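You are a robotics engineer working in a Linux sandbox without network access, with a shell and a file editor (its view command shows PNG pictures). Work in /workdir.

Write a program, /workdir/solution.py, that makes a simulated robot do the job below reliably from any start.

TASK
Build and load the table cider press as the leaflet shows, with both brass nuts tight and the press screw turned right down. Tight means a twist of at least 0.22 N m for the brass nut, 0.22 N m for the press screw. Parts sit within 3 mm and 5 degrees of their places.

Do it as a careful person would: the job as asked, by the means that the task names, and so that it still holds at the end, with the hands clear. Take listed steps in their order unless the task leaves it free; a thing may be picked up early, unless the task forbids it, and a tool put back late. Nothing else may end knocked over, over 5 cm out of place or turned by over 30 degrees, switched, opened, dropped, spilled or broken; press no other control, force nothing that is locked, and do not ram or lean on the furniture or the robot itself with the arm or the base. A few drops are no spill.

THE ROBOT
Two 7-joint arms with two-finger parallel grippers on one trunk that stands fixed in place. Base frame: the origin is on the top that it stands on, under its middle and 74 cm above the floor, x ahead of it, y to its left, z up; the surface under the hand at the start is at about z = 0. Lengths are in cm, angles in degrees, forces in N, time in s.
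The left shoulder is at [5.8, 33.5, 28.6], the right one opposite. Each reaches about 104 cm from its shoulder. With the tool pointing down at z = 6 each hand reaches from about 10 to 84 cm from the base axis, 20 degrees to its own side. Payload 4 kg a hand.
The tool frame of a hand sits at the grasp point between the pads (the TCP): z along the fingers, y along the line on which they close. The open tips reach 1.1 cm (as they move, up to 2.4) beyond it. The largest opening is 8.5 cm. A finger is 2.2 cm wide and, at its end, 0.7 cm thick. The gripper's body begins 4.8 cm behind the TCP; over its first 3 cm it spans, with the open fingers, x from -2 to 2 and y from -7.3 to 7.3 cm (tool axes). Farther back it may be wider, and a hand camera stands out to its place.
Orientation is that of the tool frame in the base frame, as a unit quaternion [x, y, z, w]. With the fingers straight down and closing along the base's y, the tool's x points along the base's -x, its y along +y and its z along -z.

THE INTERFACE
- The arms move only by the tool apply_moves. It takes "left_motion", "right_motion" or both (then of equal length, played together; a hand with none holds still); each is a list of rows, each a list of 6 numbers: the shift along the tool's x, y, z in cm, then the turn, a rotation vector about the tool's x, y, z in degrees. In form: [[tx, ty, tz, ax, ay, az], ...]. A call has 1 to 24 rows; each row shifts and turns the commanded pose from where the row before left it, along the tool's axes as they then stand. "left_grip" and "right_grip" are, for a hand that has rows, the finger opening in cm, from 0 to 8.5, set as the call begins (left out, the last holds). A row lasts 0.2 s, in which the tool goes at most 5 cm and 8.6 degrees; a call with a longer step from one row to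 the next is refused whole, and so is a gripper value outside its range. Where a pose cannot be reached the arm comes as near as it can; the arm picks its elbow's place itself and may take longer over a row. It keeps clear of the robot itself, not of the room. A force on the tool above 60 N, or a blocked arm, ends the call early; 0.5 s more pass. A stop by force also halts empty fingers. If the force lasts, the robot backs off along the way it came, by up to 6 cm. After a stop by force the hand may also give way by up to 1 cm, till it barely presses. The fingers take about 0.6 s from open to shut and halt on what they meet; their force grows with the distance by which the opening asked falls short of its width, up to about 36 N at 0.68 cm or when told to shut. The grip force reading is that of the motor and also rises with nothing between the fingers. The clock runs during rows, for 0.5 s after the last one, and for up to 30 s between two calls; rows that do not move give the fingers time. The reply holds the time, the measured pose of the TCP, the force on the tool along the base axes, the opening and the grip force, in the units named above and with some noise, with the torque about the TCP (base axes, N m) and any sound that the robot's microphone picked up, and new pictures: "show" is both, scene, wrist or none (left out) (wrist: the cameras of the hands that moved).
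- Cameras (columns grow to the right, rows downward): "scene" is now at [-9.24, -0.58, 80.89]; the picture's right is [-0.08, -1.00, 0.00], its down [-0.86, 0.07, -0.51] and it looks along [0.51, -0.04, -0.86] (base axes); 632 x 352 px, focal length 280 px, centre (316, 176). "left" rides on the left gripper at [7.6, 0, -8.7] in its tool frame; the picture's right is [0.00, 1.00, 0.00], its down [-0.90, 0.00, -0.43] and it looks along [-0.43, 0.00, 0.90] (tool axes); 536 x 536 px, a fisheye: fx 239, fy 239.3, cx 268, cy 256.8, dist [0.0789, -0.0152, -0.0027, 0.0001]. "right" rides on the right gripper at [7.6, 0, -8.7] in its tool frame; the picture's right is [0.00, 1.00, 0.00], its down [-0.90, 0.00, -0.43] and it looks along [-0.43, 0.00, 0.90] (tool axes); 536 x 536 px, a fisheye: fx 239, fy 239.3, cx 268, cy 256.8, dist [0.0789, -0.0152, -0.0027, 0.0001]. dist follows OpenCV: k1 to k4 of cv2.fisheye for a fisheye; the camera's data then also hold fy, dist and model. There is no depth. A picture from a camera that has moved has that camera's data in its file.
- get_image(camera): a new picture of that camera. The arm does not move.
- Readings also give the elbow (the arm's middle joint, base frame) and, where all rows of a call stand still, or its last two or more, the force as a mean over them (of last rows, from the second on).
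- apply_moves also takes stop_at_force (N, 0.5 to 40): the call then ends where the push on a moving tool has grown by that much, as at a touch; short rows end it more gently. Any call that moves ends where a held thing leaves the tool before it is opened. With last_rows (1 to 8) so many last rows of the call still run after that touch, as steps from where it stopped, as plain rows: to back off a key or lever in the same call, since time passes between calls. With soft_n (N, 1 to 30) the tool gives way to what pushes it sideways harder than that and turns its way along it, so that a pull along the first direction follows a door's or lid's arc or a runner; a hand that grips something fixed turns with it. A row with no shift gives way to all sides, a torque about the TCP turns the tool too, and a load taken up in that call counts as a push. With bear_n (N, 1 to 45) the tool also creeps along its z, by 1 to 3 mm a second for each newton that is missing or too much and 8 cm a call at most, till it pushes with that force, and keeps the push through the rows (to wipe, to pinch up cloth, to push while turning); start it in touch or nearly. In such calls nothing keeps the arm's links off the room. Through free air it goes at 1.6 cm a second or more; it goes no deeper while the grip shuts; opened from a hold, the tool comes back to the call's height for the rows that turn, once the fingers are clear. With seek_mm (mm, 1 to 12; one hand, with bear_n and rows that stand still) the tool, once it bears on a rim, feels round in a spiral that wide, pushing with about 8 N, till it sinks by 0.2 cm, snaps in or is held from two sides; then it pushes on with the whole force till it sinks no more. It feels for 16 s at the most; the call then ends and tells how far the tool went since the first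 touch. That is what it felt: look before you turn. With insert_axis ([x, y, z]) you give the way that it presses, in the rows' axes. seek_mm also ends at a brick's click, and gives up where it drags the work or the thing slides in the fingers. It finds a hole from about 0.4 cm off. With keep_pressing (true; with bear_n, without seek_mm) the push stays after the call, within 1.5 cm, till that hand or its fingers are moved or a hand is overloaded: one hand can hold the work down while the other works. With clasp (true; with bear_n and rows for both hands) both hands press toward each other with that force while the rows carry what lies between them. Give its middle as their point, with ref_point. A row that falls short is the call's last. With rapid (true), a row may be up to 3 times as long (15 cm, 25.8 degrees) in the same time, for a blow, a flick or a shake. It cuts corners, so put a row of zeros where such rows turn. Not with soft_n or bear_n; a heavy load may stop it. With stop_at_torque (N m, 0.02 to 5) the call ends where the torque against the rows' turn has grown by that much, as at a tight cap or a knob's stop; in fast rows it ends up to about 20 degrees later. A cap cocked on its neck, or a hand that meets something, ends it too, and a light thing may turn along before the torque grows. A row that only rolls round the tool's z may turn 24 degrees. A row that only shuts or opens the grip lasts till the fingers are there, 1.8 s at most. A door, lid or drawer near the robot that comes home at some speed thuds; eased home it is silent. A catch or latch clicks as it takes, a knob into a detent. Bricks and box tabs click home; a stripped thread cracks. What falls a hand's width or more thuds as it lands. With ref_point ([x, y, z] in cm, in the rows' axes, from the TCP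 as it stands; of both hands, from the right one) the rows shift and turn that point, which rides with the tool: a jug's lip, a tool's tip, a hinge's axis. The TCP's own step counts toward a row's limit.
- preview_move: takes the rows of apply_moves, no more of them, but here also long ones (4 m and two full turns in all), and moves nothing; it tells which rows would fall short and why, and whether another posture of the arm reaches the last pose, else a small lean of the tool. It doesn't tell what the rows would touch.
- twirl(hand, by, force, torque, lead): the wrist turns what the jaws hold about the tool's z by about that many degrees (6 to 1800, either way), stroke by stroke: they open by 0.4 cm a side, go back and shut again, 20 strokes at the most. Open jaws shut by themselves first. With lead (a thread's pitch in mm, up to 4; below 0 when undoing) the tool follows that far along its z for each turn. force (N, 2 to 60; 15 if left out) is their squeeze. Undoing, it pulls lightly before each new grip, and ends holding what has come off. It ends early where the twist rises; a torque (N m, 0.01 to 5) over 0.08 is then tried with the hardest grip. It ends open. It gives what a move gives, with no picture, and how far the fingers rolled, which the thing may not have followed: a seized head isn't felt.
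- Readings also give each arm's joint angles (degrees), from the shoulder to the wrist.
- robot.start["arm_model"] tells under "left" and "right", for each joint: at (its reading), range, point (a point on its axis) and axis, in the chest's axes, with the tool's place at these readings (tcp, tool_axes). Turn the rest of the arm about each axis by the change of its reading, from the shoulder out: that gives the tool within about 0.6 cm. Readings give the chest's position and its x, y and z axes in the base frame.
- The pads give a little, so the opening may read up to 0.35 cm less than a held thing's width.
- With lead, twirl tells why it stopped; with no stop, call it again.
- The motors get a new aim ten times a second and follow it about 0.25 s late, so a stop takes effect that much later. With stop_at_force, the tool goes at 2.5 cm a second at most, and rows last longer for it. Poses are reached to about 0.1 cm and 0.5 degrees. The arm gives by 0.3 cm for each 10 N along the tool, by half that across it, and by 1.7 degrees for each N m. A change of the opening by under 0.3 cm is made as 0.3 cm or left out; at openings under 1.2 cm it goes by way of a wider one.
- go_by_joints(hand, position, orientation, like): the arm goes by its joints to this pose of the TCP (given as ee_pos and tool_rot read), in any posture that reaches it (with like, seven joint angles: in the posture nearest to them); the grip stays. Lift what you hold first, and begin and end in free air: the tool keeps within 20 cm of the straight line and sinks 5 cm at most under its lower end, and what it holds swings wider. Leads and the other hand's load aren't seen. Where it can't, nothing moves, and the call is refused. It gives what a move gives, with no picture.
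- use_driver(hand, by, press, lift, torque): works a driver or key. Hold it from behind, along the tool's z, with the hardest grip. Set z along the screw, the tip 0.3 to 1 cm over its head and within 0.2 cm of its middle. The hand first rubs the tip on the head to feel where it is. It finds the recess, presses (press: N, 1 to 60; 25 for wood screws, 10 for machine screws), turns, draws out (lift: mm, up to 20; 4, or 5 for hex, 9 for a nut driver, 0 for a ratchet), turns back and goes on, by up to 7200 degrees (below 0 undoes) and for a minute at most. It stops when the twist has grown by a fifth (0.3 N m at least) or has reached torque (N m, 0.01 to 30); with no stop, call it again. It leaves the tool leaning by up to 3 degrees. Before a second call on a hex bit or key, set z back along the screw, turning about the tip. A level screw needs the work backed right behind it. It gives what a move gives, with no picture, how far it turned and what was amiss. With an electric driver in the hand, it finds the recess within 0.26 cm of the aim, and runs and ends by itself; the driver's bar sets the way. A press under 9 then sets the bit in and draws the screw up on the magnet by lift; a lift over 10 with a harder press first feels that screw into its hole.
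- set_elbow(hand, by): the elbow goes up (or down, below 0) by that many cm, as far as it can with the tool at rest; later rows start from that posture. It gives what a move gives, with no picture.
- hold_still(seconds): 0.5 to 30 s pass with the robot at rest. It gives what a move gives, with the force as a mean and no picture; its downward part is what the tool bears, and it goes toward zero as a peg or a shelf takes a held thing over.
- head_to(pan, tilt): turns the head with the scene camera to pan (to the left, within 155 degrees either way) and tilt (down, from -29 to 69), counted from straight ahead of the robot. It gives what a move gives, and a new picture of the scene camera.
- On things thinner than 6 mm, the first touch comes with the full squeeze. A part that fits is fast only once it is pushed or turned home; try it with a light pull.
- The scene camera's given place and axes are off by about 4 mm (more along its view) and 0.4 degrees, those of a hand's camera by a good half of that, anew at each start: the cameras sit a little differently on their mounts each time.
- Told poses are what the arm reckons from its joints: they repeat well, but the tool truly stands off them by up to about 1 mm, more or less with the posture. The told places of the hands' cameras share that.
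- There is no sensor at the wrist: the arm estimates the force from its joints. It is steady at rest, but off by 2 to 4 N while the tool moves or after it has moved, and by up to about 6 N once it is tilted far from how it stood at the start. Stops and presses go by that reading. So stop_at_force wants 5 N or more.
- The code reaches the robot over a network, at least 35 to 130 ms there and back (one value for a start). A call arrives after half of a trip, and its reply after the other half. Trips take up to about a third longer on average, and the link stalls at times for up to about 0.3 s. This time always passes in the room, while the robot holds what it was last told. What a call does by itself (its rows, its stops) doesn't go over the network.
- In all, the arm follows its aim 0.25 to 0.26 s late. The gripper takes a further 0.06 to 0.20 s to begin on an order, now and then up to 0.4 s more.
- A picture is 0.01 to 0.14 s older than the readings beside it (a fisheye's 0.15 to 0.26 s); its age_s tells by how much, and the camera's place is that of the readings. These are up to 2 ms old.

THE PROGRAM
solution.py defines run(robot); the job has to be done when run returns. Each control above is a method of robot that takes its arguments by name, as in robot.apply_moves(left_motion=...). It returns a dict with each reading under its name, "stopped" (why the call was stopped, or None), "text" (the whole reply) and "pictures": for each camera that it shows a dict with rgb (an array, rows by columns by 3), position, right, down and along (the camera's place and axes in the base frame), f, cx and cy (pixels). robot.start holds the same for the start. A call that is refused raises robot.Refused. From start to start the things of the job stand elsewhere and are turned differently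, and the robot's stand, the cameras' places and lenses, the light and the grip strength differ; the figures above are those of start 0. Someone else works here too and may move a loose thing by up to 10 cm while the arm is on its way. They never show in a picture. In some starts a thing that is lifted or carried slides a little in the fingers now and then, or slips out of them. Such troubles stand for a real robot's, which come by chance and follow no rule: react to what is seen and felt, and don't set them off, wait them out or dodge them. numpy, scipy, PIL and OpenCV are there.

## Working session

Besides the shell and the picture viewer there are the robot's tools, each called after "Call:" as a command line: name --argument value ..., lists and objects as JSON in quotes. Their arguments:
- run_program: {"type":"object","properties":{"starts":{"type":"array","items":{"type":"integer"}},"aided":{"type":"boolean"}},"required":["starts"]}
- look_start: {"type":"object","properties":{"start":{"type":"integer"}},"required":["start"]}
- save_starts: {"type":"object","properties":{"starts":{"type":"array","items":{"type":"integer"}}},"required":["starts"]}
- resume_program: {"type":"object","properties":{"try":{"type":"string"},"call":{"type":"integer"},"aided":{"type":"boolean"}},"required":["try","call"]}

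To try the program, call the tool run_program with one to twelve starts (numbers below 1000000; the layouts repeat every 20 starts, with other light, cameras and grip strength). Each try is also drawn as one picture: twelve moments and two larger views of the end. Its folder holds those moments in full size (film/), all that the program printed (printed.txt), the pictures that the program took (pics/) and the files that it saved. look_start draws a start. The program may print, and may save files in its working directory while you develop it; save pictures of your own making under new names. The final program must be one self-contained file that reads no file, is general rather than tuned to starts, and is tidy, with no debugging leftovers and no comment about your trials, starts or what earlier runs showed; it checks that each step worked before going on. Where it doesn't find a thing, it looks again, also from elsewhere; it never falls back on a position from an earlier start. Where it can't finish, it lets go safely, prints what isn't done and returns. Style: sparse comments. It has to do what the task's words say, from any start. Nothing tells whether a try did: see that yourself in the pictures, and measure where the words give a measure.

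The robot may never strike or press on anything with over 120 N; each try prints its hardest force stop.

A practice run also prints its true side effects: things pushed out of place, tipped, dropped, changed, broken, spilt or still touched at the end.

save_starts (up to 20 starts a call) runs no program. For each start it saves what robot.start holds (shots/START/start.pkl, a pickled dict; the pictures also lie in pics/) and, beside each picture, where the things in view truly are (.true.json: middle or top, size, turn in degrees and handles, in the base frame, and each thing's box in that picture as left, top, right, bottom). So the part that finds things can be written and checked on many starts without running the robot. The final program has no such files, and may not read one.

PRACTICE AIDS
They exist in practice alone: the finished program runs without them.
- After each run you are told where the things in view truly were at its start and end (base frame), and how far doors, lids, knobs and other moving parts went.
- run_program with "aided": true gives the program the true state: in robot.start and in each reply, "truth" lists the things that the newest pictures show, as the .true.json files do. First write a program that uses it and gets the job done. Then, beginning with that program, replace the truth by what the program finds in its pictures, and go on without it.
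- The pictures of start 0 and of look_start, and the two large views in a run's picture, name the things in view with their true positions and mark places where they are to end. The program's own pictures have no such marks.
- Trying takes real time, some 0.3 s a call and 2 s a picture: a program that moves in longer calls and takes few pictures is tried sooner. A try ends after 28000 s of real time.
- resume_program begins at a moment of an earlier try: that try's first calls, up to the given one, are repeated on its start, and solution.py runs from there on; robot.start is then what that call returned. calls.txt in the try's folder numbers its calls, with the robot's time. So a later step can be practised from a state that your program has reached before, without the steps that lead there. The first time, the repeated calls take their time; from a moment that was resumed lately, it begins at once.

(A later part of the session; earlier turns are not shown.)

Call:
run_program --starts '[86,106,66,26,101,103,78,89,105,108,75,110]' --aided true

```text
start 86: the program ran to its end; ended at 635 s after 287 calls; force stops 0; side effects: press nut0 is still touched; picture: runs/023_start86/film.png
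truly, at the start (base frame, cm): slotted foot ring middle [57.3, -27.6, 2.3], turned 135.0 degrees; press stave middle [27.2, 7.2, 6.2], turned 163.0 degrees; press stave middle [19.7, 1.5, 6.2], turned -70.0 degrees; press stave middle [14.3, 19.0, 6.2], turned 90.0 degrees; press stave middle [12.6, 23.2, 6.2], turned 31.0 degrees; press stave middle [7.0, 14.6, 6.2], turned 33.0 degrees; press stave middle [43.8, 20.3, 6.2], turned 110.0 degrees; press stave middle [25.5, -1.2, 6.2], turned 98.0 degrees; press stave middle [19.0, 14.6, 6.2], turned 6.0 degrees; press stave middle [17.0, 26.9, 6.2], turned 4.0 degrees; press stave middle [32.2, 29.1, 6.2], turned -99.0 degrees; top hoop middle [79.2, -26.1, 2.2], turned 135.0 degrees; apple pulp bag middle [68.5, -13.3, 5.2], turned 135.0 degrees; pressing plate middle [66.4, -46.4, 3.2], turned -105.0 degrees; cross beam middle [54.8, 3.9, 2.2], turned 135.0 degrees; washer middle [25.1, 33.6, 2.2], turned 135.0 degrees
truly, at the end (base frame, cm): slotted foot ring middle [57.3, -27.6, 2.3], turned 135.0 degrees; press stave middle [27.2, 7.2, 6.2], turned 163.0 degrees; press stave middle [19.7, 1.5, 6.2], turned -70.0 degrees; press stave middle [14.3, 19.0, 6.2], turned 90.0 degrees; press stave middle [12.6, 23.2, 6.2], turned 31.0 degrees; press stave middle [7.0, 14.6, 6.2], turned 33.0 degrees; press stave middle [43.8, 20.3, 6.2], turned 110.0 degrees; press stave middle [25.5, -1.2, 6.2], turned 98.0 degrees; press stave middle [19.0, 14.6, 6.2], turned 6.0 degrees; press stave middle [17.0, 26.9, 6.2], turned 4.0 degrees; press stave middle [32.2, 29.1, 6.2], turned -99.0 degrees; top hoop middle [79.2, -26.1, 2.2], turned 135.0 degrees; apple pulp bag middle [68.5, -13.3, 5.2], turned 135.0 degrees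; pressing plate middle [66.4, -46.4, 3.2], turned -105.0 degrees; cross beam middle [42.7, -8.1, 17.8], turned 135.0 degrees; washer middle [35.0, -0.4, 19.0], turned 102.0 degrees
Trying again: the brass nut slipped out
Trying again: the brass nut is not where it was
Trying again: a brass nut is not to be found
Trying again: the brass nut is not where it was
Trying again: the brass nut is not where it was
Stopping: a brass nut is not to be found
Not done: foot ring, 0 of 1 in place
Not done: stave, 0 of 10 in place
Not done: top hoop, 0 of 1 in place
Not done: pulp bag, 0 of 1 in place
Not done: pressing plate, 0 of 1 in place
Not done: brass nut, 1 of 2 in place
Not done: press screw, 0 of 1 in place

start 106: the program ran to its end; ended at 364 s after 172 calls; force stops 0; side effects: none; picture: runs/023_start106/film.png
truly, at the start (base frame, cm): slotted foot ring middle [57.3, -27.6, 2.3], turned 135.0 degrees; press stave middle [27.2, 7.2, 6.2], turned 163.0 degrees; press stave middle [19.7, 1.5, 6.2], turned -70.0 degrees; press stave middle [14.3, 19.0, 6.2], turned 90.0 degrees; press stave middle [12.6, 23.2, 6.2], turned 31.0 degrees; press stave middle [7.0, 14.6, 6.2], turned 33.0 degrees; press stave middle [43.8, 20.3, 6.2], turned 110.0 degrees; press stave middle [25.5, -1.2, 6.2], turned 98.0 degrees; press stave middle [19.0, 14.6, 6.2], turned 6.0 degrees; press stave middle [17.0, 26.9, 6.2], turned 4.0 degrees; press stave middle [32.2, 29.1, 6.2], turned -99.0 degrees; top hoop middle [79.2, -26.1, 2.2], turned 135.0 degrees; apple pulp bag middle [68.5, -13.3, 5.2], turned 135.0 degrees; pressing plate middle [66.4, -46.4, 3.2], turned -105.0 degrees; cross beam middle [54.8, 3.9, 2.2], turned 135.0 degrees; washer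 middle [25.1, 33.6, 2.2], turned 135.0 degrees
truly, at the end (base frame, cm): slotted foot ring middle [57.3, -27.6, 2.3], turned 135.0 degrees; press stave middle [27.2, 7.2, 6.2], turned 163.0 degrees; press stave middle [19.7, 1.5, 6.2], turned -70.0 degrees; press stave middle [14.3, 19.0, 6.2], turned 90.0 degrees; press stave middle [12.6, 23.2, 6.2], turned 31.0 degrees; press stave middle [7.0, 14.6, 6.2], turned 33.0 degrees; press stave middle [43.8, 20.3, 6.2], turned 110.0 degrees; press stave middle [25.5, -1.2, 6.2], turned 98.0 degrees; press stave middle [19.0, 14.6, 6.2], turned 6.0 degrees; press stave middle [17.0, 26.9, 6.2], turned 4.0 degrees; press stave middle [32.2, 29.1, 6.2], turned -99.0 degrees; top hoop middle [79.2, -26.1, 2.2], turned 135.0 degrees; apple pulp bag middle [68.5, -13.3, 5.2], turned 135.0 degrees; pressing plate middle [66.4, -46.4, 3.2], turned -105.0 degrees; cross beam middle [42.7, -8.0, 17.8], turned 135.0 degrees; washer middle [35.0, -0.4, 19.0], turned 96.0 degrees
Trying again: the brass nut is not where it was

start 66: the program ran to its end; ended at 341 s after 162 calls; force stops 0; side effects: none; picture: runs/023_start66/film.png
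truly, at the start (base frame, cm): slotted foot ring middle [57.3, -27.6, 2.3], turned 135.0 degrees; press stave middle [27.2, 7.2, 6.2], turned 163.0 degrees; press stave middle [19.7, 1.5, 6.2], turned -70.0 degrees; press stave middle [14.3, 19.0, 6.2], turned 90.0 degrees; press stave middle [12.6, 23.2, 6.2], turned 31.0 degrees; press stave middle [7.0, 14.6, 6.2], turned 33.0 degrees; press stave middle [43.8, 20.3, 6.2], turned 110.0 degrees; press stave middle [25.5, -1.2, 6.2], turned 98.0 degrees; press stave middle [19.0, 14.6, 6.2], turned 6.0 degrees; press stave middle [17.0, 26.9, 6.2], turned 4.0 degrees; press stave middle [32.2, 29.1, 6.2], turned -99.0 degrees; top hoop middle [79.2, -26.1, 2.2], turned 135.0 degrees; apple pulp bag middle [68.5, -13.3, 5.2], turned 135.0 degrees; pressing plate middle [66.4, -46.4, 3.2], turned -105.0 degrees; cross beam middle [54.8, 3.9, 2.2], turned 135.0 degrees; washer middle [25.1, 33.6, 2.2], turned 135.0 degrees
truly, at the end (base frame, cm): slotted foot ring middle [57.3, -27.6, 2.3], turned 135.0 degrees; press stave middle [27.2, 7.2, 6.2], turned 163.0 degrees; press stave middle [19.7, 1.5, 6.2], turned -70.0 degrees; press stave middle [14.3, 19.0, 6.2], turned 90.0 degrees; press stave middle [12.6, 23.2, 6.2], turned 31.0 degrees; press stave middle [7.0, 14.6, 6.2], turned 33.0 degrees; press stave middle [43.8, 20.3, 6.2], turned 110.0 degrees; press stave middle [25.5, -1.2, 6.2], turned 98.0 degrees; press stave middle [19.0, 14.6, 6.2], turned 6.0 degrees; press stave middle [17.0, 26.9, 6.2], turned 4.0 degrees; press stave middle [32.2, 29.1, 6.2], turned -99.0 degrees; top hoop middle [79.2, -26.1, 2.2], turned 135.0 degrees; apple pulp bag middle [68.5, -13.3, 5.2], turned 135.0 degrees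; pressing plate middle [66.4, -46.4, 3.2], turned -105.0 degrees; cross beam middle [42.8, -8.1, 17.8], turned 135.0 degrees; washer middle [50.5, -15.9, 19.0], turned 83.0 degrees

start 26: the program ran to its end; ended at 394 s after 201 calls; force stops 0; side effects: none; picture: runs/023_start26/film.png
truly, at the start (base frame, cm): slotted foot ring middle [57.3, -27.6, 2.3], turned 135.0 degrees; press stave middle [27.2, 7.1, 6.2], turned 163.0 degrees; press stave middle [19.7, 1.5, 6.2], turned -70.0 degrees; press stave middle [14.4, 19.0, 6.2], turned 90.0 degrees; press stave middle [12.6, 23.2, 6.2], turned 31.0 degrees; press stave middle [7.0, 14.6, 6.2], turned 33.0 degrees; press stave middle [43.8, 20.3, 6.2], turned 110.0 degrees; press stave middle [25.5, -1.2, 6.2], turned 98.0 degrees; press stave middle [19.0, 14.6, 6.2], turned 6.0 degrees; press stave middle [17.0, 26.9, 6.2], turned 4.0 degrees; press stave middle [32.2, 29.1, 6.2], turned -99.0 degrees; top hoop middle [79.2, -26.2, 2.2], turned 135.0 degrees; apple pulp bag middle [68.4, -13.3, 5.2], turned 135.0 degrees; pressing plate middle [66.4, -46.5, 3.2], turned -105.0 degrees; cross beam middle [54.8, 3.9, 2.2], turned 135.0 degrees; washer middle [25.1, 33.6, 2.2], turned 135.0 degrees
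truly, at the end (base frame, cm): slotted foot ring middle [57.3, -27.6, 2.3], turned 135.0 degrees; press stave middle [27.2, 7.1, 6.2], turned 163.0 degrees; press stave middle [19.7, 1.5, 6.2], turned -70.0 degrees; press stave middle [14.4, 19.0, 6.2], turned 90.0 degrees; press stave middle [12.6, 23.2, 6.2], turned 31.0 degrees; press stave middle [7.0, 14.6, 6.2], turned 33.0 degrees; press stave middle [43.8, 20.3, 6.2], turned 110.0 degrees; press stave middle [25.5, -1.2, 6.2], turned 98.0 degrees; press stave middle [19.0, 14.6, 6.2], turned 6.0 degrees; press stave middle [17.0, 26.9, 6.2], turned 4.0 degrees; press stave middle [32.2, 29.1, 6.2], turned -99.0 degrees; top hoop middle [79.2, -26.2, 2.2], turned 135.0 degrees; apple pulp bag middle [68.4, -13.3, 5.2], turned 135.0 degrees; pressing plate middle [66.4, -46.5, 3.2], turned -105.0 degrees; cross beam middle [42.7, -8.0, 17.8], turned 135.0 degrees; washer middle [34.9, -0.4, 19.0], turned 106.0 degrees
Trying again: no room for the fingers at the brass nut
Trying again: the brass nut is not in its place

start 101: the program ran to its end; ended at 650 s after 275 calls; force stops 0; side effects: none; picture: runs/023_start101/film.png
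truly, at the start (base frame, cm): slotted foot ring middle [62.5, -27.3, 2.3], turned -46.0 degrees; press stave middle [43.8, 28.7, 6.2], turned 37.0 degrees; press stave middle [39.7, 40.5, 6.2], turned -54.0 degrees; press stave middle [26.7, 18.6, 6.2], turned -25.0 degrees; press stave middle [26.8, 27.0, 6.2], turned -135.0 degrees; press stave middle [32.7, 29.6, 6.2], turned 129.0 degrees; press stave middle [39.3, 18.9, 6.2], turned -58.0 degrees; press stave middle [48.1, 29.1, 6.2], turned -73.0 degrees; press stave middle [19.3, 29.2, 6.2], turned -110.0 degrees; press stave middle [21.7, 23.7, 6.2], turned -25.0 degrees; press stave middle [25.8, 24.8, 6.2], turned 44.0 degrees; top hoop middle [89.3, -17.4, 2.2], turned -134.0 degrees; apple pulp bag middle [76.9, -4.6, 5.2], turned 33.0 degrees; pressing plate middle [77.2, -36.0, 3.2], turned -26.0 degrees; cross beam middle [61.9, 11.0, 2.2], turned 135.0 degrees; washer middle [32.2, 40.7, 2.2], turned 135.0 degrees
truly, at the end (base frame, cm): slotted foot ring middle [62.5, -27.3, 2.3], turned -46.0 degrees; press stave middle [43.8, 28.7, 6.2], turned 37.0 degrees; press stave middle [39.7, 40.5, 6.2], turned -54.0 degrees; press stave middle [26.7, 18.6, 6.2], turned -25.0 degrees; press stave middle [26.8, 27.0, 6.2], turned -135.0 degrees; press stave middle [32.7, 29.6, 6.2], turned 129.0 degrees; press stave middle [39.3, 18.9, 6.2], turned -58.0 degrees; press stave middle [48.1, 29.1, 6.2], turned -73.0 degrees; press stave middle [19.3, 29.2, 6.2], turned -110.0 degrees; press stave middle [21.7, 23.7, 6.2], turned -25.0 degrees; press stave middle [25.8, 24.8, 6.2], turned 44.0 degrees; top hoop middle [89.3, -17.4, 2.2], turned -134.0 degrees; apple pulp bag middle [76.9, -4.6, 5.2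], turned 33.0 degrees; pressing plate middle [77.2, -36.0, 3.2], turned -26.0 degrees; cross beam middle [49.8, -1.0, 17.8], turned 135.0 degrees; washer middle [42.1, 6.7, 19.0], turned 75.0 degrees
Trying again: no way to take the brass nut where it was
Trying again: no way to take the brass nut where it was
Trying again: no way to take the brass nut where it was
Stopping: no way to take the brass nut where it was
Not done: foot ring, 0 of 1 in place
Not done: stave, 0 of 10 in place
Not done: top hoop, 0 of 1 in place
Not done: pulp bag, 0 of 1 in place
Not done: pressing plate, 0 of 1 in place
Not done: brass nut, 0 of 2 in place
Not done: press screw, 0 of 1 in place

start 103: the program ran to its end; ended at 404 s after 185 calls; force stops 0; side effects: none; picture: runs/023_start103/film.png
truly, at the start (base frame, cm): slotted foot ring middle [57.3, -27.6, 2.3], turned 135.0 degrees; press stave middle [10.4, 8.8, 6.2], turned -40.0 degrees; press stave middle [29.4, 34.7, 6.2], turned 35.0 degrees; press stave middle [13.9, 18.8, 6.2], turned 147.0 degrees; press stave middle [17.2, 17.5, 6.2], turned 100.0 degrees; press stave middle [19.4, 24.8, 6.2], turned 124.0 degrees; press stave middle [33.0, 21.2, 6.2], turned -41.0 degrees; press stave middle [46.8, 19.4, 6.2], turned 11.0 degrees; press stave middle [22.2, 21.7, 6.2], turned -44.0 degrees; press stave middle [9.9, 13.0, 6.2], turned -127.0 degrees; press stave middle [11.8, 21.7, 6.2], turned -55.0 degrees; top hoop middle [79.2, -26.1, 2.2], turned 135.0 degrees; apple pulp bag middle [68.5, -13.3, 5.2], turned 135.0 degrees; pressing plate middle [71.2, -43.4, 3.2], turned 57.0 degrees; cross beam middle [54.8, 3.9, 2.2], turned 135.0 degrees; washer middle [25.1, 33.6, 2.2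], turned 135.0 degrees
truly, at the end (base frame, cm): slotted foot ring middle [57.3, -27.6, 2.3], turned 135.0 degrees; press stave middle [10.4, 8.8, 6.2], turned -40.0 degrees; press stave middle [29.4, 34.7, 6.2], turned 35.0 degrees; press stave middle [13.9, 18.8, 6.2], turned 147.0 degrees; press stave middle [17.2, 17.5, 6.2], turned 100.0 degrees; press stave middle [19.4, 24.8, 6.2], turned 124.0 degrees; press stave middle [33.0, 21.2, 6.2], turned -41.0 degrees; press stave middle [46.8, 19.4, 6.2], turned 11.0 degrees; press stave middle [22.2, 21.7, 6.2], turned -44.0 degrees; press stave middle [9.9, 13.0, 6.2], turned -127.0 degrees; press stave middle [11.8, 21.7, 6.2], turned -55.0 degrees; top hoop middle [79.2, -26.1, 2.2], turned 135.0 degrees; apple pulp bag middle [68.5, -13.3, 5.2], turned 135.0 degrees; pressing plate middle [71.2, -43.4, 3.2], turned 57.0 degrees; cross beam middle [42.9, -8.1, 17.8], turned 135.0 degrees; washer middle [35.1, -0.3, 19.0], turned 105.0 degrees

start 78: the program ran to its end; ended at 402 s after 192 calls; force stops 0; side effects: none; picture: runs/023_start78/film.png
truly, at the start (base frame, cm): slotted foot ring middle [60.8, -24.0, 2.3], turned 135.0 degrees; press stave middle [14.2, 26.1, 1.7], turned -33.0 degrees; press stave middle [36.8, 34.8, 6.2], turned 13.0 degrees; press stave middle [33.6, 25.8, 6.2], turned 141.0 degrees; press stave middle [29.1, 24.2, 6.2], turned 26.0 degrees; press stave middle [18.8, 21.1, 6.2], turned -144.0 degrees; press stave middle [34.4, 21.4, 6.2], turned -38.0 degrees; press stave middle [50.3, 21.8, 6.2], turned -65.0 degrees; press stave middle [20.5, 13.4, 6.2], turned -135.0 degrees; press stave middle [20.9, 17.3, 6.2], turned 89.0 degrees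; press stave middle [12.7, 16.1, 6.2], turned 27.0 degrees; top hoop middle [86.3, -26.9, 2.2], turned 14.0 degrees; apple pulp bag middle [75.2, -10.3, 5.2], turned -42.0 degrees; pressing plate middle [73.1, -42.6, 3.2], turned -132.0 degrees; cross beam middle [58.3, 7.4, 2.2], turned 135.0 degrees; washer middle [28.6, 37.1, 2.2], turned 135.0 degrees
truly, at the end (base frame, cm): slotted foot ring middle [60.8, -24.0, 2.3], turned 135.0 degrees; press stave middle [14.2, 26.1, 1.7], turned -25.0 degrees; press stave middle [36.8, 34.8, 6.2], turned 13.0 degrees; press stave middle [33.6, 25.8, 6.2], turned 141.0 degrees; press stave middle [29.1, 24.2, 6.2], turned 26.0 degrees; press stave middle [18.8, 21.1, 6.2], turned -144.0 degrees; press stave middle [34.4, 21.4, 6.2], turned -38.0 degrees; press stave middle [50.3, 21.8, 6.2], turned -65.0 degrees; press stave middle [20.5, 13.4, 6.2], turned -135.0 degrees; press stave middle [20.9, 17.3, 6.2], turned 89.0 degrees; press stave middle [12.7, 16.1, 6.2], turned 27.0 degrees; top hoop middle [86.3, -26.9, 2.2], turned 14.0 degrees; apple pulp bag middle [75.2, -10.3, 5.2], turned -41.0 degrees; pressing plate middle [73.1, -42.6, 3.2], turned -132.0 degrees; cross beam middle [46.3, -4.5, 17.8], turned 135.0 degrees; washer middle [54.1, -12.4, 19.0], turned 83.0 degrees
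Trying again: the beam is not where it was

start 89: the program ran to its end; ended at 687 s after 305 calls; force stops 0; side effects: none; picture: runs/023_start89/film.png
truly, at the start (base frame, cm): slotted foot ring middle [54.4, -34.1, 2.3], turned 47.0 degrees; press stave middle [35.9, -17.8, 6.2], turned 30.0 degrees; press stave middle [25.7, -3.5, 6.2], turned -16.0 degrees; press stave middle [18.1, 27.3, 6.2], turned 58.0 degrees; press stave middle [12.9, 18.7, 6.2], turned -108.0 degrees; press stave middle [34.6, 28.7, 6.2], turned 6.0 degrees; press stave middle [10.3, 2.0, 1.1], turned 45.0 degrees; press stave middle [13.9, 37.8, 0.5], turned -173.0 degrees; press stave middle [25.2, 22.9, 6.2], turned 80.0 degrees; press stave middle [20.7, 12.4, 6.2], turned 95.0 degrees; press stave middle [5.2, 16.4, 6.2], turned -138.0 degrees; top hoop middle [84.6, -32.1, 2.2], turned -112.0 degrees; apple pulp bag middle [71.8, -10.8, 5.2], turned 108.0 degrees; pressing plate middle [67.1, -44.5, 3.2], turned 134.0 degrees; cross beam middle [54.8, 3.9, 2.2], turned 135.0 degrees; washer middle [25.1, 33.6, 2.2], turned 135.0 degrees
truly, at the end (base frame, cm): slotted foot ring middle [54.4, -34.1, 2.3], turned 47.0 degrees; press stave middle [35.9, -17.8, 6.2], turned 30.0 degrees; press stave middle [25.7, -3.5, 6.2], turned -16.0 degrees; press stave middle [18.1, 27.3, 6.2], turned 58.0 degrees; press stave middle [12.9, 18.7, 6.2], turned -108.0 degrees; press stave middle [34.6, 28.7, 6.2], turned 6.0 degrees; press stave middle [10.3, 2.0, 1.1], turned 45.0 degrees; press stave middle [13.9, 37.8, 0.5], turned -173.0 degrees; press stave middle [25.2, 22.9, 6.2], turned 80.0 degrees; press stave middle [20.7, 12.4, 6.2], turned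 95.0 degrees; press stave middle [5.2, 16.4, 6.2], turned -138.0 degrees; top hoop middle [84.6, -32.1, 2.2], turned -112.0 degrees; apple pulp bag middle [71.8, -10.8, 5.2], turned 108.0 degrees; pressing plate middle [67.1, -44.4, 3.2], turned 134.0 degrees; cross beam middle [42.7, -8.1, 17.8], turned 135.0 degrees; washer middle [35.0, -0.4, 19.0], turned 96.0 degrees
Trying again: no way to take the brass nut where it was
Trying again: no way to take the brass nut where it was
Trying again: no way to take the brass nut where it was
Stopping: no way to take the brass nut where it was
Not done: foot ring, 0 of 1 in place
Not done: stave, 0 of 10 in place
Not done: top hoop, 0 of 1 in place
Not done: pulp bag, 0 of 1 in place
Not done: pressing plate, 0 of 1 in place
Not done: brass nut, 1 of 2 in place
Not done: press screw, 0 of 1 in place

start 105: the program ran to its end; ended at 414 s after 211 calls; force stops 0; side effects: none; picture: runs/023_start105/film.png
truly, at the start (base frame, cm): slotted foot ring middle [53.2, -30.8, 2.3], turned -127.0 degrees; press stave middle [25.5, -2.5, 6.2], turned -42.0 degrees; press stave middle [33.7, 5.9, 6.2], turned -46.0 degrees; press stave middle [11.9, 10.6, 6.2], turned 35.0 degrees; press stave middle [13.5, 18.6, 6.2], turned 130.0 degrees; press stave middle [27.3, 26.3, 6.2], turned -115.0 degrees; press stave middle [21.7, -0.8, 6.2], turned 64.0 degrees; press stave middle [8.1, -0.8, 1.5], turned -50.0 degrees; press stave middle [4.7, 17.0, 6.2], turned 26.0 degrees; press stave middle [17.3, 15.8, 6.2], turned 126.0 degrees; press stave middle [34.1, 26.9, 6.2], turned 84.0 degrees; top hoop middle [79.2, -26.2, 2.2], turned 135.0 degrees; apple pulp bag middle [68.4, -13.3, 5.2], turned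 135.0 degrees; pressing plate middle [69.2, -44.5, 3.2], turned 112.0 degrees; cross beam middle [52.5, 7.4, 2.2], turned 127.0 degrees; washer middle [25.1, 33.6, 2.2], turned 135.0 degrees
truly, at the end (base frame, cm): slotted foot ring middle [53.2, -30.8, 2.3], turned -127.0 degrees; press stave middle [25.5, -2.5, 6.2], turned -42.0 degrees; press stave middle [33.7, 5.9, 6.2], turned -45.0 degrees; press stave middle [11.9, 10.6, 6.2], turned 35.0 degrees; press stave middle [13.5, 18.6, 6.2], turned 130.0 degrees; press stave middle [27.3, 26.3, 6.2], turned -115.0 degrees; press stave middle [21.7, -0.8, 6.2], turned 64.0 degrees; press stave middle [8.1, -0.8, 1.5], turned -50.0 degrees; press stave middle [4.7, 17.0, 6.2], turned 26.0 degrees; press stave middle [17.3, 15.8, 6.2], turned 126.0 degrees; press stave middle [34.1, 26.9, 6.2], turned 84.0 degrees; top hoop middle [79.2, -26.2, 2.2], turned 135.0 degrees; apple pulp bag middle [68.4, -13.3, 5.2], turned 135.0 degrees; pressing plate middle [69.2, -44.5, 3.2], turned 112.0 degrees; cross beam middle [42.7, -8.2, 17.8], turned 135.0 degrees; washer middle [34.9, -0.4, 19.0], turned 97.0 degrees

start 108: the program ran to its end; ended at 373 s after 195 calls; force stops 0; side effects: none; picture: runs/023_start108/film.png
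truly, at the start (base frame, cm): slotted foot ring middle [57.3, -27.6, 2.3], turned 135.0 degrees; press stave middle [21.3, -0.9, 6.2], turned -168.0 degrees; press stave middle [32.3, 4.3, 6.2], turned -9.0 degrees; press stave middle [33.6, 28.5, 6.2], turned 3.0 degrees; press stave middle [16.8, 26.6, 6.2], turned -155.0 degrees; press stave middle [22.7, 23.8, 6.2], turned -25.0 degrees; press stave middle [42.6, 21.6, 6.2], turned 174.0 degrees; press stave middle [28.9, -10.7, 6.2], turned 18.0 degrees; press stave middle [19.3, 11.7, 6.2], turned 0.0 degrees; press stave middle [16.1, 17.4, 6.2], turned -2.0 degrees; press stave middle [14.1, 21.8, 6.2], turned -120.0 degrees; top hoop middle [83.2, -31.2, 2.2], turned -142.0 degrees; apple pulp bag middle [68.7, -14.2, 5.2], turned 108.0 degrees; pressing plate middle [67.5, -41.9, 3.2], turned 157.0 degrees; cross beam middle [58.6, 6.9, 2.2], turned -43.0 degrees; washer middle [25.1, 33.6, 2.2], turned 135.0 degrees
truly, at the end (base frame, cm): slotted foot ring middle [57.3, -27.6, 2.3], turned 135.0 degrees; press stave middle [21.3, -0.9, 6.2], turned -168.0 degrees; press stave middle [32.3, 4.3, 6.2], turned -9.0 degrees; press stave middle [33.6, 28.5, 6.2], turned 3.0 degrees; press stave middle [16.8, 26.6, 6.2], turned -155.0 degrees; press stave middle [22.7, 23.8, 6.2], turned -25.0 degrees; press stave middle [42.6, 21.6, 6.2], turned 174.0 degrees; press stave middle [28.9, -10.7, 6.2], turned 18.0 degrees; press stave middle [19.3, 11.7, 6.2], turned 0.0 degrees; press stave middle [16.1, 17.4, 6.2], turned -2.0 degrees; press stave middle [14.1, 21.8, 6.2], turned -120.0 degrees; top hoop middle [83.2, -31.2, 2.2], turned -142.0 degrees; apple pulp bag middle [68.7, -14.2, 5.2], turned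 108.0 degrees; pressing plate middle [67.5, -41.9, 3.2], turned 157.0 degrees; cross beam middle [42.8, -8.2, 17.8], turned -45.0 degrees; washer middle [35.0, -0.4, 19.0], turned 104.0 degrees

start 75: the program ran to its end; ended at 662 s after 351 calls; force stops 0; side effects: none; picture: runs/023_start75/film.png
truly, at the start (base frame, cm): slotted foot ring middle [57.3, -27.6, 2.3], turned 135.0 degrees; press stave middle [22.4, 12.1, 6.2], turned 70.0 degrees; press stave middle [28.3, 19.5, 6.2], turned 97.0 degrees; press stave middle [10.7, 11.9, 6.2], turned -136.0 degrees; press stave middle [7.1, 14.3, 6.2], turned 49.0 degrees; press stave middle [23.3, 21.5, 6.2], turned 134.0 degrees; press stave middle [22.6, -2.7, 6.2], turned -7.0 degrees; press stave middle [24.1, 7.2, 6.2], turned -166.0 degrees; press stave middle [26.6, 26.7, 6.2], turned 42.0 degrees; press stave middle [13.3, 7.9, 6.2], turned 62.0 degrees; press stave middle [9.8, 17.1, 6.2], turned -135.0 degrees; top hoop middle [79.2, -26.1, 2.2], turned 135.0 degrees; apple pulp bag middle [68.5, -13.3, 5.2], turned 135.0 degrees; pressing plate middle [67.0, -41.8, 3.2], turned -143.0 degrees; cross beam middle [54.8, 3.9, 2.2], turned 135.0 degrees; washer middle [25.1, 33.6, 2.2], turned 135.0 degrees
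truly, at the end (base frame, cm): slotted foot ring middle [42.8, -8.1, 4.7], turned 172.0 degrees; press stave middle [48.7, -5.0, 8.6], turned 28.0 degrees; press stave middle [40.0, -14.1, 8.6], turned 65.0 degrees; press stave middle [36.3, -7.3, 8.6], turned 173.0 degrees; press stave middle [44.1, -14.6, 8.6], turned -80.0 degrees; press stave middle [41.6, -1.6, 8.6], turned 100.0 degrees; press stave middle [47.6, -12.6, 8.6], turned -44.0 degrees; press stave middle [49.4, -8.9, 8.6], turned 172.0 degrees; press stave middle [38.0, -3.6, 8.6], turned -44.0 degrees; press stave middle [37.0, -11.2, 8.6], turned 29.0 degrees; press stave middle [45.7, -2.1, 8.6], turned -116.0 degrees; top hoop middle [42.9, -8.1, 13.0], turned 164.0 degrees; apple pulp bag middle [68.5, -13.3, 5.2], turned 135.0 degrees; pressing plate middle [67.0, -41.8, 3.2], turned -143.0 degrees; cross beam middle [54.8, 3.9, 2.2], turned 135.0 degrees; washer middle [25.1, 33.6, 2.2], turned 135.0 degrees

start 110: the program ran to its end; ended at 679 s after 338 calls; force stops 0; side effects: none; picture: runs/023_start110/film.png
truly, at the start (base frame, cm): slotted foot ring middle [64.3, -20.5, 2.3], turned 135.0 degrees; press stave middle [21.9, 36.8, 6.2], turned 60.0 degrees; press stave middle [17.9, 32.9, 6.2], turned -30.0 degrees; press stave middle [26.2, 23.0, 6.2], turned -1.0 degrees; press stave middle [31.9, 28.4, 6.2], turned 158.0 degrees; press stave middle [19.4, 26.0, 6.2], turned -103.0 degrees; press stave middle [35.0, -13.0, 0.5], turned -150.0 degrees; press stave middle [40.7, 10.6, 6.2], turned 124.0 degrees; press stave middle [29.4, 31.3, 6.2], turned -75.0 degrees; press stave middle [20.4, 20.6, 6.2], turned -135.0 degrees; press stave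 middle [17.8, 18.1, 6.2], turned -3.0 degrees; top hoop middle [94.4, -23.6, 2.0], turned 77.0 degrees; apple pulp bag middle [75.5, -6.2, 5.2], turned 135.0 degrees; pressing plate middle [75.0, -35.9, 3.2], turned -14.0 degrees; cross beam middle [61.9, 11.0, 2.2], turned 135.0 degrees; washer middle [32.2, 40.7, 2.2], turned 135.0 degrees
truly, at the end (base frame, cm): slotted foot ring middle [49.9, -1.1, 4.7], turned 171.0 degrees; press stave middle [44.0, -4.1, 8.6], turned 26.0 degrees; press stave middle [43.4, 0.0, 8.6], turned 170.0 degrees; press stave middle [54.5, -5.8, 8.6], turned -45.0 degrees; press stave middle [49.0, 5.5, 8.6], turned 99.0 degrees; press stave middle [55.8, 1.9, 8.6], turned -154.0 degrees; press stave middle [53.0, 4.8, 8.6], turned 62.0 degrees; press stave middle [50.9, -7.6, 8.6], turned -81.0 degrees; press stave middle [46.8, -6.9, 8.6], turned -117.0 degrees; press stave middle [45.3, 3.7, 8.6], turned 135.0 degrees; press stave middle [56.4, -2.1, 8.6], turned -10.0 degrees; top hoop middle [49.8, -1.0, 13.0], turned 94.0 degrees; apple pulp bag middle [75.5, -6.2, 5.2], turned 135.0 degrees; pressing plate middle [75.0, -35.9, 3.2], turned -14.0 degrees; cross beam middle [61.9, 11.0, 2.2], turned 135.0 degrees; washer middle [32.2, 40.7, 2.2], turned 135.0 degrees
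```

```bash
cd /workdir; show(){ echo "== $1"; grep -v "set_elbow" runs/023_start$1/log.txt | sed -n '/LAY\|NUTS/,$p' | sed -E "s/\('stave', [0-9.]+\),? ?//g; s/(stave|foot ring|top hoop|pulp bag|pressing plate) \[[^]]*\] [0-9.]+ [0-9]*; //g" | cut -c1-${2:-240}; }; show 86 | head -70; show 106 | tail -n +10; show 66 | tail -n +10;  show 26 | tail -n +10
```

```text
== 86
[95 210] NUTS
[95 210] BRING brass nut
[95 210]  plan right 1.46 [23.8  24.48  2.08] w 2.93 tilt 0.0 0.0 to [35.19 -0.24 20.78] 
[98 218]  confirm [0.03 0.13 0.  ] [('s nut', 0.78), ('s nut', 0.79), ('s nut', 0.78), ('s nut', 0.51), ('ollar', None), ('ollar', 0.08), ] 
[98 218]  plan right 0.79 [23.83 24.61  2.08] w 2.93 tilt 0.0 0.0 to [35.19 -0.24 20.78] 
[100 221]  confirm [ 0.07 -0.03  0.  ] [('s nut', 0.74), ('s nut', 0.77), ('s nut', 0.74), ('s nut', 0.49), ('s nut', 0.37), ('ollar', None), ('ollar', 0.05), ] 
[104 228]  picked 2.97
[106 233]  sight hold [-0. -0. -0.] [0. 0. 0.] seat [-0.16 -0.08  0.  ] [0.77, 0.44, 0.06, 0.19, 0.23, 0.75] 
[109 236]  sight hold [-0. -0. -0.] [0. 0. 0.] seat [-0.01 -0.03 -0.  ] [0.75, 0.53, 0.04, 0.22, 0.19, 0.81] 
[112 241]  release at [-0.   -0.01  0.04] F [-1.1, -0.1, 3.3]
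[115 245]  seated [-0.02  0.04  0.  ] [('s nut', 0.7)] 
[115 245] BRING brass nut
[115 245]  plan left 9.6 [43.   26.86  0.88] w 2.93 tilt 12.0 12.0 to [ 50.41 -16.07  20.78] 
[119 253]  confirm [-0.6  -0.41  0.87] [('s nut', 0.2), ('s nut', 0.26), ('s nut', 0.25), ('s nut', 0.32), ('ollar', None), ('ollar', 0.43), ] 
[119 253]  plan left 28.42 [42.4  26.45  1.75] w 3.2 tilt 52.76 35.94 to [48.33 10.19  2.69] SPOT
[121 267]  confirm [ 0.03  0.02 -0.  ] [('s nut', 0.31), ('s nut', 0.29), ('s nut', 0.26), ('s nut', 0.25), ('s nut', 0.21), ('ollar', 0.37), ('ollar', None), ] 
[125 274] PRINT Trying again: the brass nut slipped out [('s nut', 0.25), ('s nut', 0.21), ('ollar', 0.37), ('ollar', None), ]
[133 286] REVIEW (array([42.42, 26.5 ]), 22) missing ['brass nut'] press screw [34.4  9.4  4. ] 0.56 90; brass nut [36.2  4.6  7.8] 0.34 127;
[133 286] BRING brass nut
[133 286]  plan left 24.62 [36.23  4.63  7.82] w 3.2 tilt 37.68 1.73 to [48.17 10.04  2.69] SPOT
[135 295] PRINT Trying again: the brass nut is not where it was [('s nut', 0.16), ('s nut', 0.16)]
[143 307] REVIEW (array([36.23,  4.63]), 22) missing ['brass nut'] press screw [34.4  9.4  4. ] 0.56 90;
[143 307] BRING brass nut
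[182 382] REVIEW (array([48, -2]), 58) missing ['brass nut'] press screw [34.4  9.4  4. ] 0.56 90;
[182 382] PRINT Trying again: a brass nut is not to be found [('s nut', 0.13), ('s nut', 0.11), ('s nut', 0.04), ('s nut', 0.09), ('s nut', 0.09), ('s nut', 0.19)]
[182 382] BRING brass nut
[220 468]  track base [ 42.8   -8.27   1.2    0.     0.   134.99] moved [0.06 0.08 0.  ] score 0.46 base [ 42.8   -8.27   1.2    0.     0.   134.99]
[220 468] REVIEW (array([48, -2]), 58) missing ['brass nut'] press screw [34.6  9.4  4. ] 0.56 90; brass nut [18.8 51.2  1.5] 0.33 ; brass nut [22.  51.5 11. ] 0.34 133;
[220 468]  plan left 24.94 [22.02 51.48 10.99] w 3.2 tilt 36.48 7.43 to [48.18 10.35  2.69] SPOT
[222 492] PRINT Trying again: the brass nut is not where it was [('s nut', 0.1), ('s nut', 0.12)]
[232 509] REVIEW (array([22.02, 51.48]), 22) missing ['brass nut'] press screw [34.6  9.4  4. ] 0.56 90; brass nut [31.  32.6 10.8] 0.34 89;
[232 509] BRING brass nut
[232 509]  plan left 24.66 [31.   32.57 10.81] w 3.2 tilt 3.32 0.57 to [48.49 10.04  2.69] SPOT
[234 518] PRINT Trying again: the brass nut is not where it was [('s nut', 0.06), ('s nut', 0.06)]
[242 532] REVIEW (array([31.  , 32.57]), 22) missing ['brass nut'] press screw [34.6  9.4  4. ] 0.56 90;
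[242 532] BRING brass nut
[280 606] REVIEW (array([48, -2]), 58) missing ['brass nut'] press screw [34.4  9.4  4. ] 0.56 90;
[280 606] PRINT Stopping: a brass nut is not to be found [('s nut', 0.17), ('s nut', 0.13), ('s nut', 0.1), ('s nut', 0.11), ('s nut', 0.09), ('s nut', 0.18)]
[281 624] PRINT Not done: foot ring, 0 of 1 in place [('s nut', 0.17), ('s nut', 0.13), ('s nut', 0.1), ('s nut', 0.11), ('s nut', 0.09), ('s nut', 0.18)]
[281 624] PRINT Not done: stave, 0 of 10 in place [('s nut', 0.17), ('s nut', 0.13), ('s nut', 0.1), ('s nut', 0.11), ('s nut', 0.09), ('s nut', 0.18)]
[281 624] PRINT Not done: top hoop, 0 of 1 in place [('s nut', 0.17), ('s nut', 0.13), ('s nut', 0.1), ('s nut', 0.11), ('s nut', 0.09), ('s nut', 0.18)]
[281 624] PRINT Not done: pulp bag, 0 of 1 in place [('s nut', 0.17), ('s nut', 0.13), ('s nut', 0.1), ('s nut', 0.11), ('s nut', 0.09), ('s nut', 0.18)]
[281 624] PRINT Not done: pressing plate, 0 of 1 in place [('s nut', 0.17), ('s nut', 0.13), ('s nut', 0.1), ('s nut', 0.11), ('s nut', 0.09), ('s nut', 0.18)]
[281 624] PRINT Not done: brass nut, 1 of 2 in place [('s nut', 0.17), ('s nut', 0.13), ('s nut', 0.1), ('s nut', 0.11), ('s nut', 0.09), ('s nut', 0.18)]
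[281 624] PRINT Not done: press screw, 0 of 1 in place [('s nut', 0.17), ('s nut', 0.13), ('s nut', 0.1), ('s nut', 0.11), ('s nut', 0.09), ('s nut', 0.18)]
[281 624] END real 1627.31 pics 111
[114 248]  sight hold [-0.  0.  0.] [ 0. -0.  0.] seat [-0.   -0.01 -0.  ] [0.77, 0.74, 0.53, 0.06, 0.2, 0.74] 
[117 252]  release at [ 0.06 -0.02  0.04] F [1.7, 0.1, 3.8]
[120 256]  seated [ 0.03 -0.03  0.  ] [('s nut', 0.75)] 
[120 256] BRING brass nut
[120 256]  plan left 29.21 [42.56 26.51  0.89] w 3.2 tilt 45.0 44.79 to [61.03 -2.29  2.69] SPOT
[124 266] PRINT Trying again: the brass nut is not where it was [('s nut', 0.31), ('s nut', 0.27), ('s nut', 0.25), ('s nut', 0.22), ('ollar', 0.28), ('ollar', None)]
[132 278] REVIEW (array([42.56, 26.51]), 22) missing ['brass nut'] press screw [34.5  9.4  4. ] 0.49 89; brass nut [42.7 26.4  1.5] 0.40 ;
[132 278] BRING brass nut
[132 278]  plan left 12.44 [42.69 26.42  1.49] w 3.2 tilt 45.0 45.0 to [34.83 -0.25 20.78] 
[134 290]  confirm [0.04 0.05 0.  ] [('s nut', 0.46), ('s nut', 0.45), ('s nut', 0.47), ('s nut', 0.33), ('s nut', 0.25), ('ollar', 0.36), ('ollar', 0.17), ] 
[134 290]  plan left 12.41 [42.74 26.48  1.49] w 3.2 tilt 45.0 45.0 to [34.83 -0.25 20.78] 
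[136 293]  confirm [ 0.03 -0.02 -0.  ] [('s nut', 0.49), ('s nut', 0.52), ('s nut', 0.5), ('s nut', 0.36), ('s nut', 0.35), ('ollar', 0.52), ('ollar', 0.09), ] 
[140 301]  picked 3.39
[142 307]  sight hold [ 0.  0. -0.] [ 0. -0. -0.] seat [ 0.18 -0.06 -0.  ] [0.63, 0.66, 0.55, 0.48, 0.38, 0.62, 0.51, 0.44, 0.34, 0.65, 0.14, 0.03, 0.03, 0.17, 0.04, 0.02, 0.05, 0.15, 0.04, 0.01, 0.04, 0.72] 
[145 311]  sight hold [0. 0. 0.] [0. 0. 0.] seat [ 0.04 -0.08 -0.  ] [0.34, 0.29, 0.24, 0.21, 0.21, 0.29, 0.22, 0.23, 0.2, 0.32, 0.09, 0.05, 0.01, 0.1, 0.04, 0.01, 0.05, 0.11, 0.04, 0.02, 0.03, 0.7] 
[148 314]    call apply_moves {'stop_at_force': 6.5} [33.9  -0.13 23.69] F [-1.9, 0.2, 0.2] T [0.22, -0.15, 0.14] o 3.39 j7 -121.3 stopped in row 4 (left hand): the force on the tool changed by as much []
[149 317]  release at [-0.02  0.03  0.12] F [-1.2, 0.5, 4.1]
[152 321]  seated [-0.04 -0.01  0.  ] [('s nut', 0.73)] 
[152 321] TIGHTEN brass nut [ 50.65 -15.95  19.9   -0.     0.   -14.8 ]
[158 337]  track brass nut [ 50.48 -15.84  19.96  -0.     0.   -14.39] moved [-0.17  0.11  0.06] score 0.67 base [ 42.83  -8.15   1.2    0.     0.   135.05]
[163 345] TIGHTEN brass nut [  34.8    -0.29   19.9    -0.      0.   -105.02]
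[167 356]  track brass nut [  34.86   -0.36   20.03   -0.      0.   -104.31] moved [ 0.06 -0.06  0.13] score 0.77 base [ 42.63  -8.05   1.2    0.     0.   135.11]
[172 364] END
[112 243]  sight hold [-0.  0.  0.] [-0.  0.  0.] seat [-0.02  0.01  0.  ] [0.66, 0.53, 0.04, 0.21, 0.22, 0.8] 
[115 247]    call apply_moves {'stop_at_force': 6.5} [34.98 -0.36 22.74] F [-0.1, 0.5, 0.8] T [-0.08, -0.01, -0.01] o 2.97 j7 -93.7 stopped in row 8 (right hand): the force on the tool changed by as muc []
[115 247]  release at [ 0.04 -0.03  0.06] F [-0.1, 0.5, 0.8]
[118 251]  seated [0.01 0.02 0.  ] [('s nut', 0.69)] 
[118 251] BRING brass nut
[118 251]  plan left 11.3 [42.58 26.66  1.49] w 2.93 tilt 45.0 45.0 to [ 50.45 -15.89  20.78] 
[123 263]  confirm [ 0.11 -0.03  0.04] [('s nut', 0.44), ('s nut', 0.51), ('s nut', 0.35), ('s nut', 0.39), ('s nut', 0.25), ('ollar', 0.53), ('ollar', 0.08), ] 
[123 263]  plan left 6.51 [42.69 26.63  1.53] w 3.2 tilt 45.04 46.14 to [ 50.45 -15.89  20.78] 
[126 267]  confirm [-0.01 -0.04 -0.01] [('s nut', 0.55), ('s nut', 0.6), ('s nut', 0.23), ('s nut', 0.42), ('s nut', 0.17), ('ollar', 0.66), ('ollar', 0.07), ] 
[130 274]  picked 3.4
[133 282]  sight hold [ 0. -0. -0.] [ 0. -0.  0.] seat [0.05 0.   0.  ] [0.71, 0.72, 0.6, 0.53, 0.44, 0.63, 0.53, 0.45, 0.38, 0.57, 0.45, 0.1, 0.06, 0.5, 0.13, 0.06, 0.1, 0.44, 0.08, 0.07, 0.08, None] 
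[136 286]  sight hold [0. 0. 0.] [0. 0. 0.] seat [0.02 0.03 0.  ] [0.7, 0.7, 0.57, 0.49, 0.46, 0.64, 0.52, 0.46, 0.35, 0.6, 0.45, 0.09, 0.12, 0.53, 0.12, 0.09, 0.06, 0.48, 0.1, 0.07, 0.07, None] 
[139 291]  release at [0.01 0.01 0.14] F [-2.5, -0.6, 3.5]
[142 294]  seated [0.04 0.04 0.  ] [('s nut', 0.86)] 
[142 294] TIGHTEN brass nut [34.95 -0.31 19.9   0.    0.    0.29]
[146 306]  track brass nut [34.97 -0.22 19.86  0.    0.   -0.89] moved [ 0.02  0.1  -0.04] score 0.67 base [ 42.73  -8.1    1.2    0.     0.   135.09]
[151 316] TIGHTEN brass nut [ 50.7  -15.67  19.9   -0.     0.   -44.78]
[157 332]  track brass nut [ 50.56 -15.86  19.99   0.     0.   -45.63] moved [-0.14 -0.19  0.09] score 0.7 base [ 42.82  -7.99   1.2    0.     0.   135.47]
[162 341] END
[113 242]  sight hold [ 0. -0. -0.] [-0.  0.  0.] seat [-0.02 -0.02  0.  ] [0.69, 0.58, 0.12, 0.2, 0.24, 0.84] 
[116 246]    call apply_moves {'stop_at_force': 6.5} [34.99 -0.42 22.76] F [-0.1, -0.7, 1.9] T [0.01, -0.03, -0.06] o 2.91 j7 -94.1 stopped in row 8 (right hand): the force on the tool changed by as muc []
[116 246]  release at [-0.02 -0.04  0.06] F [-0.1, -0.7, 1.9]
[119 250]  seated [ 0.01  0.01 -0.  ] [('s nut', 0.71)] 
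[119 250] BRING brass nut
[119 250]  plan left 11.34 [42.76 26.32  1.49] w 2.93 tilt 45.0 45.0 to [ 50.51 -15.94  20.78] 
[123 259]  confirm [0.11 0.24 0.3 ] [('s nut', 0.31), ('s nut', 0.48), ('s nut', 0.28), ('s nut', 0.24), ('s nut', 0.21), ('ollar', 0.45), ('ollar', 0.08), ] 
[123 259]  plan left 6.14 [42.87 26.56  1.79] w 2.93 tilt 48.83 45.0 to [ 50.51 -15.94  20.78] 
[126 264]  confirm [-0.09 -0.09 -0.27] [('s nut', 0.3), ('s nut', 0.47), ('s nut', 0.22), ('s nut', 0.36), ('s nut', 0.2), ('ollar', 0.49), ('ollar', 0.05), ] 
[126 264] PRINT Trying again: no room for the fingers at the brass nut [('s nut', 0.36), ('s nut', 0.2), ('ollar', 0.49), ('ollar', 0.05), ]
[126 264] BRING brass nut
[126 264]  plan left 12.49 [42.78 26.47  1.52] w 2.93 tilt 42.77 53.75 to [ 50.51 -15.94  20.78] 
[128 267]  confirm [ 0.03 -0.02 -0.  ] [('s nut', 0.54), ('s nut', 0.49), ('s nut', 0.51), ('s nut', 0.36), ('s nut', 0.2), ('ollar', 0.4), ('ollar', 0.15), ] 
[128 267]  plan left 6.46 [42.81 26.45  1.51] w 2.93 tilt 42.76 53.72 to [ 50.51 -15.94  20.78] 
[130 271]  confirm [-0.    0.03 -0.02] [('s nut', 0.5), ('s nut', 0.52), ('s nut', 0.34), ('s nut', 0.39), ('s nut', 0.23), ('ollar', 0.32), ('ollar', 0.08), ] 
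[134 278]  picked 2.99
[137 285]  sight hold [-0. -0.  0.] [0. 0. 0.] seat [-0.25 -0.17 -0.  ] [0.53, 0.57, 0.33, 0.22, 0.16, 0.51, 0.48, 0.4, 0.4, 0.43, 0.28, 0.29, 0.21, 0.31, 0.15, 0.11, 0.02, 0.11, 0.11, 0.03, 0.07, None] 
[141 290]  sight hold [ 0. -0.  0.] [0. 0. 0.] seat [-0.02 -0.06  0.  ] [0.66, 0.58, 0.4, 0.24, 0.16, 0.56, 0.45, 0.44, 0.44, 0.45, 0.3, 0.37, 0.25, 0.16, 0.12, 0.1, 0.05, 0.19, 0.12, 0.05, 0.06, None] 
[144 294]    call apply_moves {'stop_at_force': 6.5} [ 48.23 -17.26  23.57] F [3.5, -1.5, 0.6] T [0.23, 0.28, 0.65] o 2.99 j7 -104.8 stopped in row 4 (left hand): the force on the tool changed by as much []
[145 296]    call apply_moves {'stop_at_force': 6.5} [ 48.22 -17.26  23.57] F [3.5, -1.7, 0.5] T [0.31, 0.26, 0.71] o 2.99 j7 -104.7 stopped in row 4 (left hand): the force on the tool changed by as much []
[147 297]  sight hold [ 0.  0. -0.] [0. 0. 0.] seat [ 0.01 -0.04  0.  ] [0.69, 0.54, 0.26, 0.15, 0.15, 0.54, 0.43, 0.33, 0.35, 0.55, 0.37, 0.4, 0.43, 0.26, 0.26, 0.11, 0.1, 0.3, 0.23, 0.07, 0.09, 0.63, 0.57, None] 
[150 301]    call apply_moves {'stop_at_force': 6.5} [ 48.29 -17.34  23.58] F [0.8, -1.0, 2.2] T [0.08, 0.36, 0.37] o 2.99 j7 -104.6 stopped in row 4 (left hand): the force on the tool changed by as much []
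[151 302]    call apply_moves {'stop_at_force': 6.5} [ 48.22 -17.34  23.55] F [1.6, -0.5, 2.2] T [0.08, 0.28, 0.34] o 2.99 j7 -104.7 stopped in row 5 (left hand): the force on the tool changed by as much []
[152 308]    call apply_moves {'bear_n': 8, 'seek_mm': 1.5} [ 48.45 -17.14  22.13] F [1.9, -2.0, 1.5] T [0.35, 0.31, 0.38] o 2.96 j7 -105.9 stopped in row 4 (left hand): it sank and bears again, or is held from ['the left tool went since th
[153 308]  release at [ 0.23  0.16 -0.06] F [1.6, -1.6, 3.3]
[160 320]  track brass nut [ 50.47 -15.96  19.85   0.    -0.    30.3 ] moved [ 0.22  0.25 -0.05] score 0.64 base [ 42.68  -8.23   1.2   -0.    -0.   133.46]
[160 320] PRINT Trying again: the brass nut is not in its place [('s nut', 0.63), ('s nut', 0.64), ('s nut', 0.63), ('s nut', 0.43), ('ollar', None), ('ollar', 0.03)]
[160 320] BRING brass nut
[160 320]  plan left 1.04 [ 50.48 -15.95  20.74] w 2.93 tilt 12.01 11.71 to [ 50.25 -16.21  20.78] 
[162 324]  confirm [ 0.02 -0.01 -0.  ] [('s nut', 0.9), ('s nut', 0.9), ('s nut', 0.55), ('ollar', None), ('ollar', 0.05)] 
[162 324]  plan left 1.04 [ 50.5  -15.96  20.74] w 2.93 tilt 12.01 11.76 to [ 50.25 -16.21  20.78] 
[164 327]  confirm [-0.    0.04  0.01] [('s nut', 0.77), ('s nut', 0.77), ('s nut', 0.48), ('ollar', None), ('ollar', 0.05)] 
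[168 334]  picked 2.96
[170 336]  sight hold [-0. -0.  0.] [-0.  0. -0.] seat [ 0.26  0.24 -0.  ] [0.64, 0.49, 0.18, 0.21, 0.23, 0.66] 
[173 339]  sight hold [ 0. -0. -0.] [ 0. -0.  0.] seat [ 0.06 -0.02  0.  ] [0.59, 0.32, 0.22, 0.11, 0.24, 0.68] 
[176 343]    call apply_moves {'stop_at_force': 6.5} [ 50.21 -15.8   24.01] F [0.4, 0.7, -0.1] T [0.12, 0.19, 0.24] o 2.96 j7 -23.7 stopped in row 5 (left hand): the force on the tool changed by as much []
[177 345]  release at [-0.08  0.06 -0.03] F [-2.0, 1.2, 0.8]
[180 348]  seated [-0.06  0.1   0.  ] [('s nut', 0.75)] 
[180 348] TIGHTEN brass nut [35.16 -0.28 19.9   0.   -0.   -0.  ]
[185 361]  track brass nut [34.94 -0.35 20.01  0.   -0.    0.41] moved [-0.23 -0.07  0.11] score 0.6 base [ 42.86  -8.14   1.2   -0.    -0.   134.48]
[190 370] TIGHTEN brass nut [ 50.45 -15.96  19.9   -0.    -0.    29.77]
[196 386]  track brass nut [ 50.58 -15.91  19.97   0.    -0.    30.3 ] moved [0.13 0.05 0.07] score 0.64 base [ 42.76  -8.26   1.2   -0.    -0.   134.83]
[201 394] END
```

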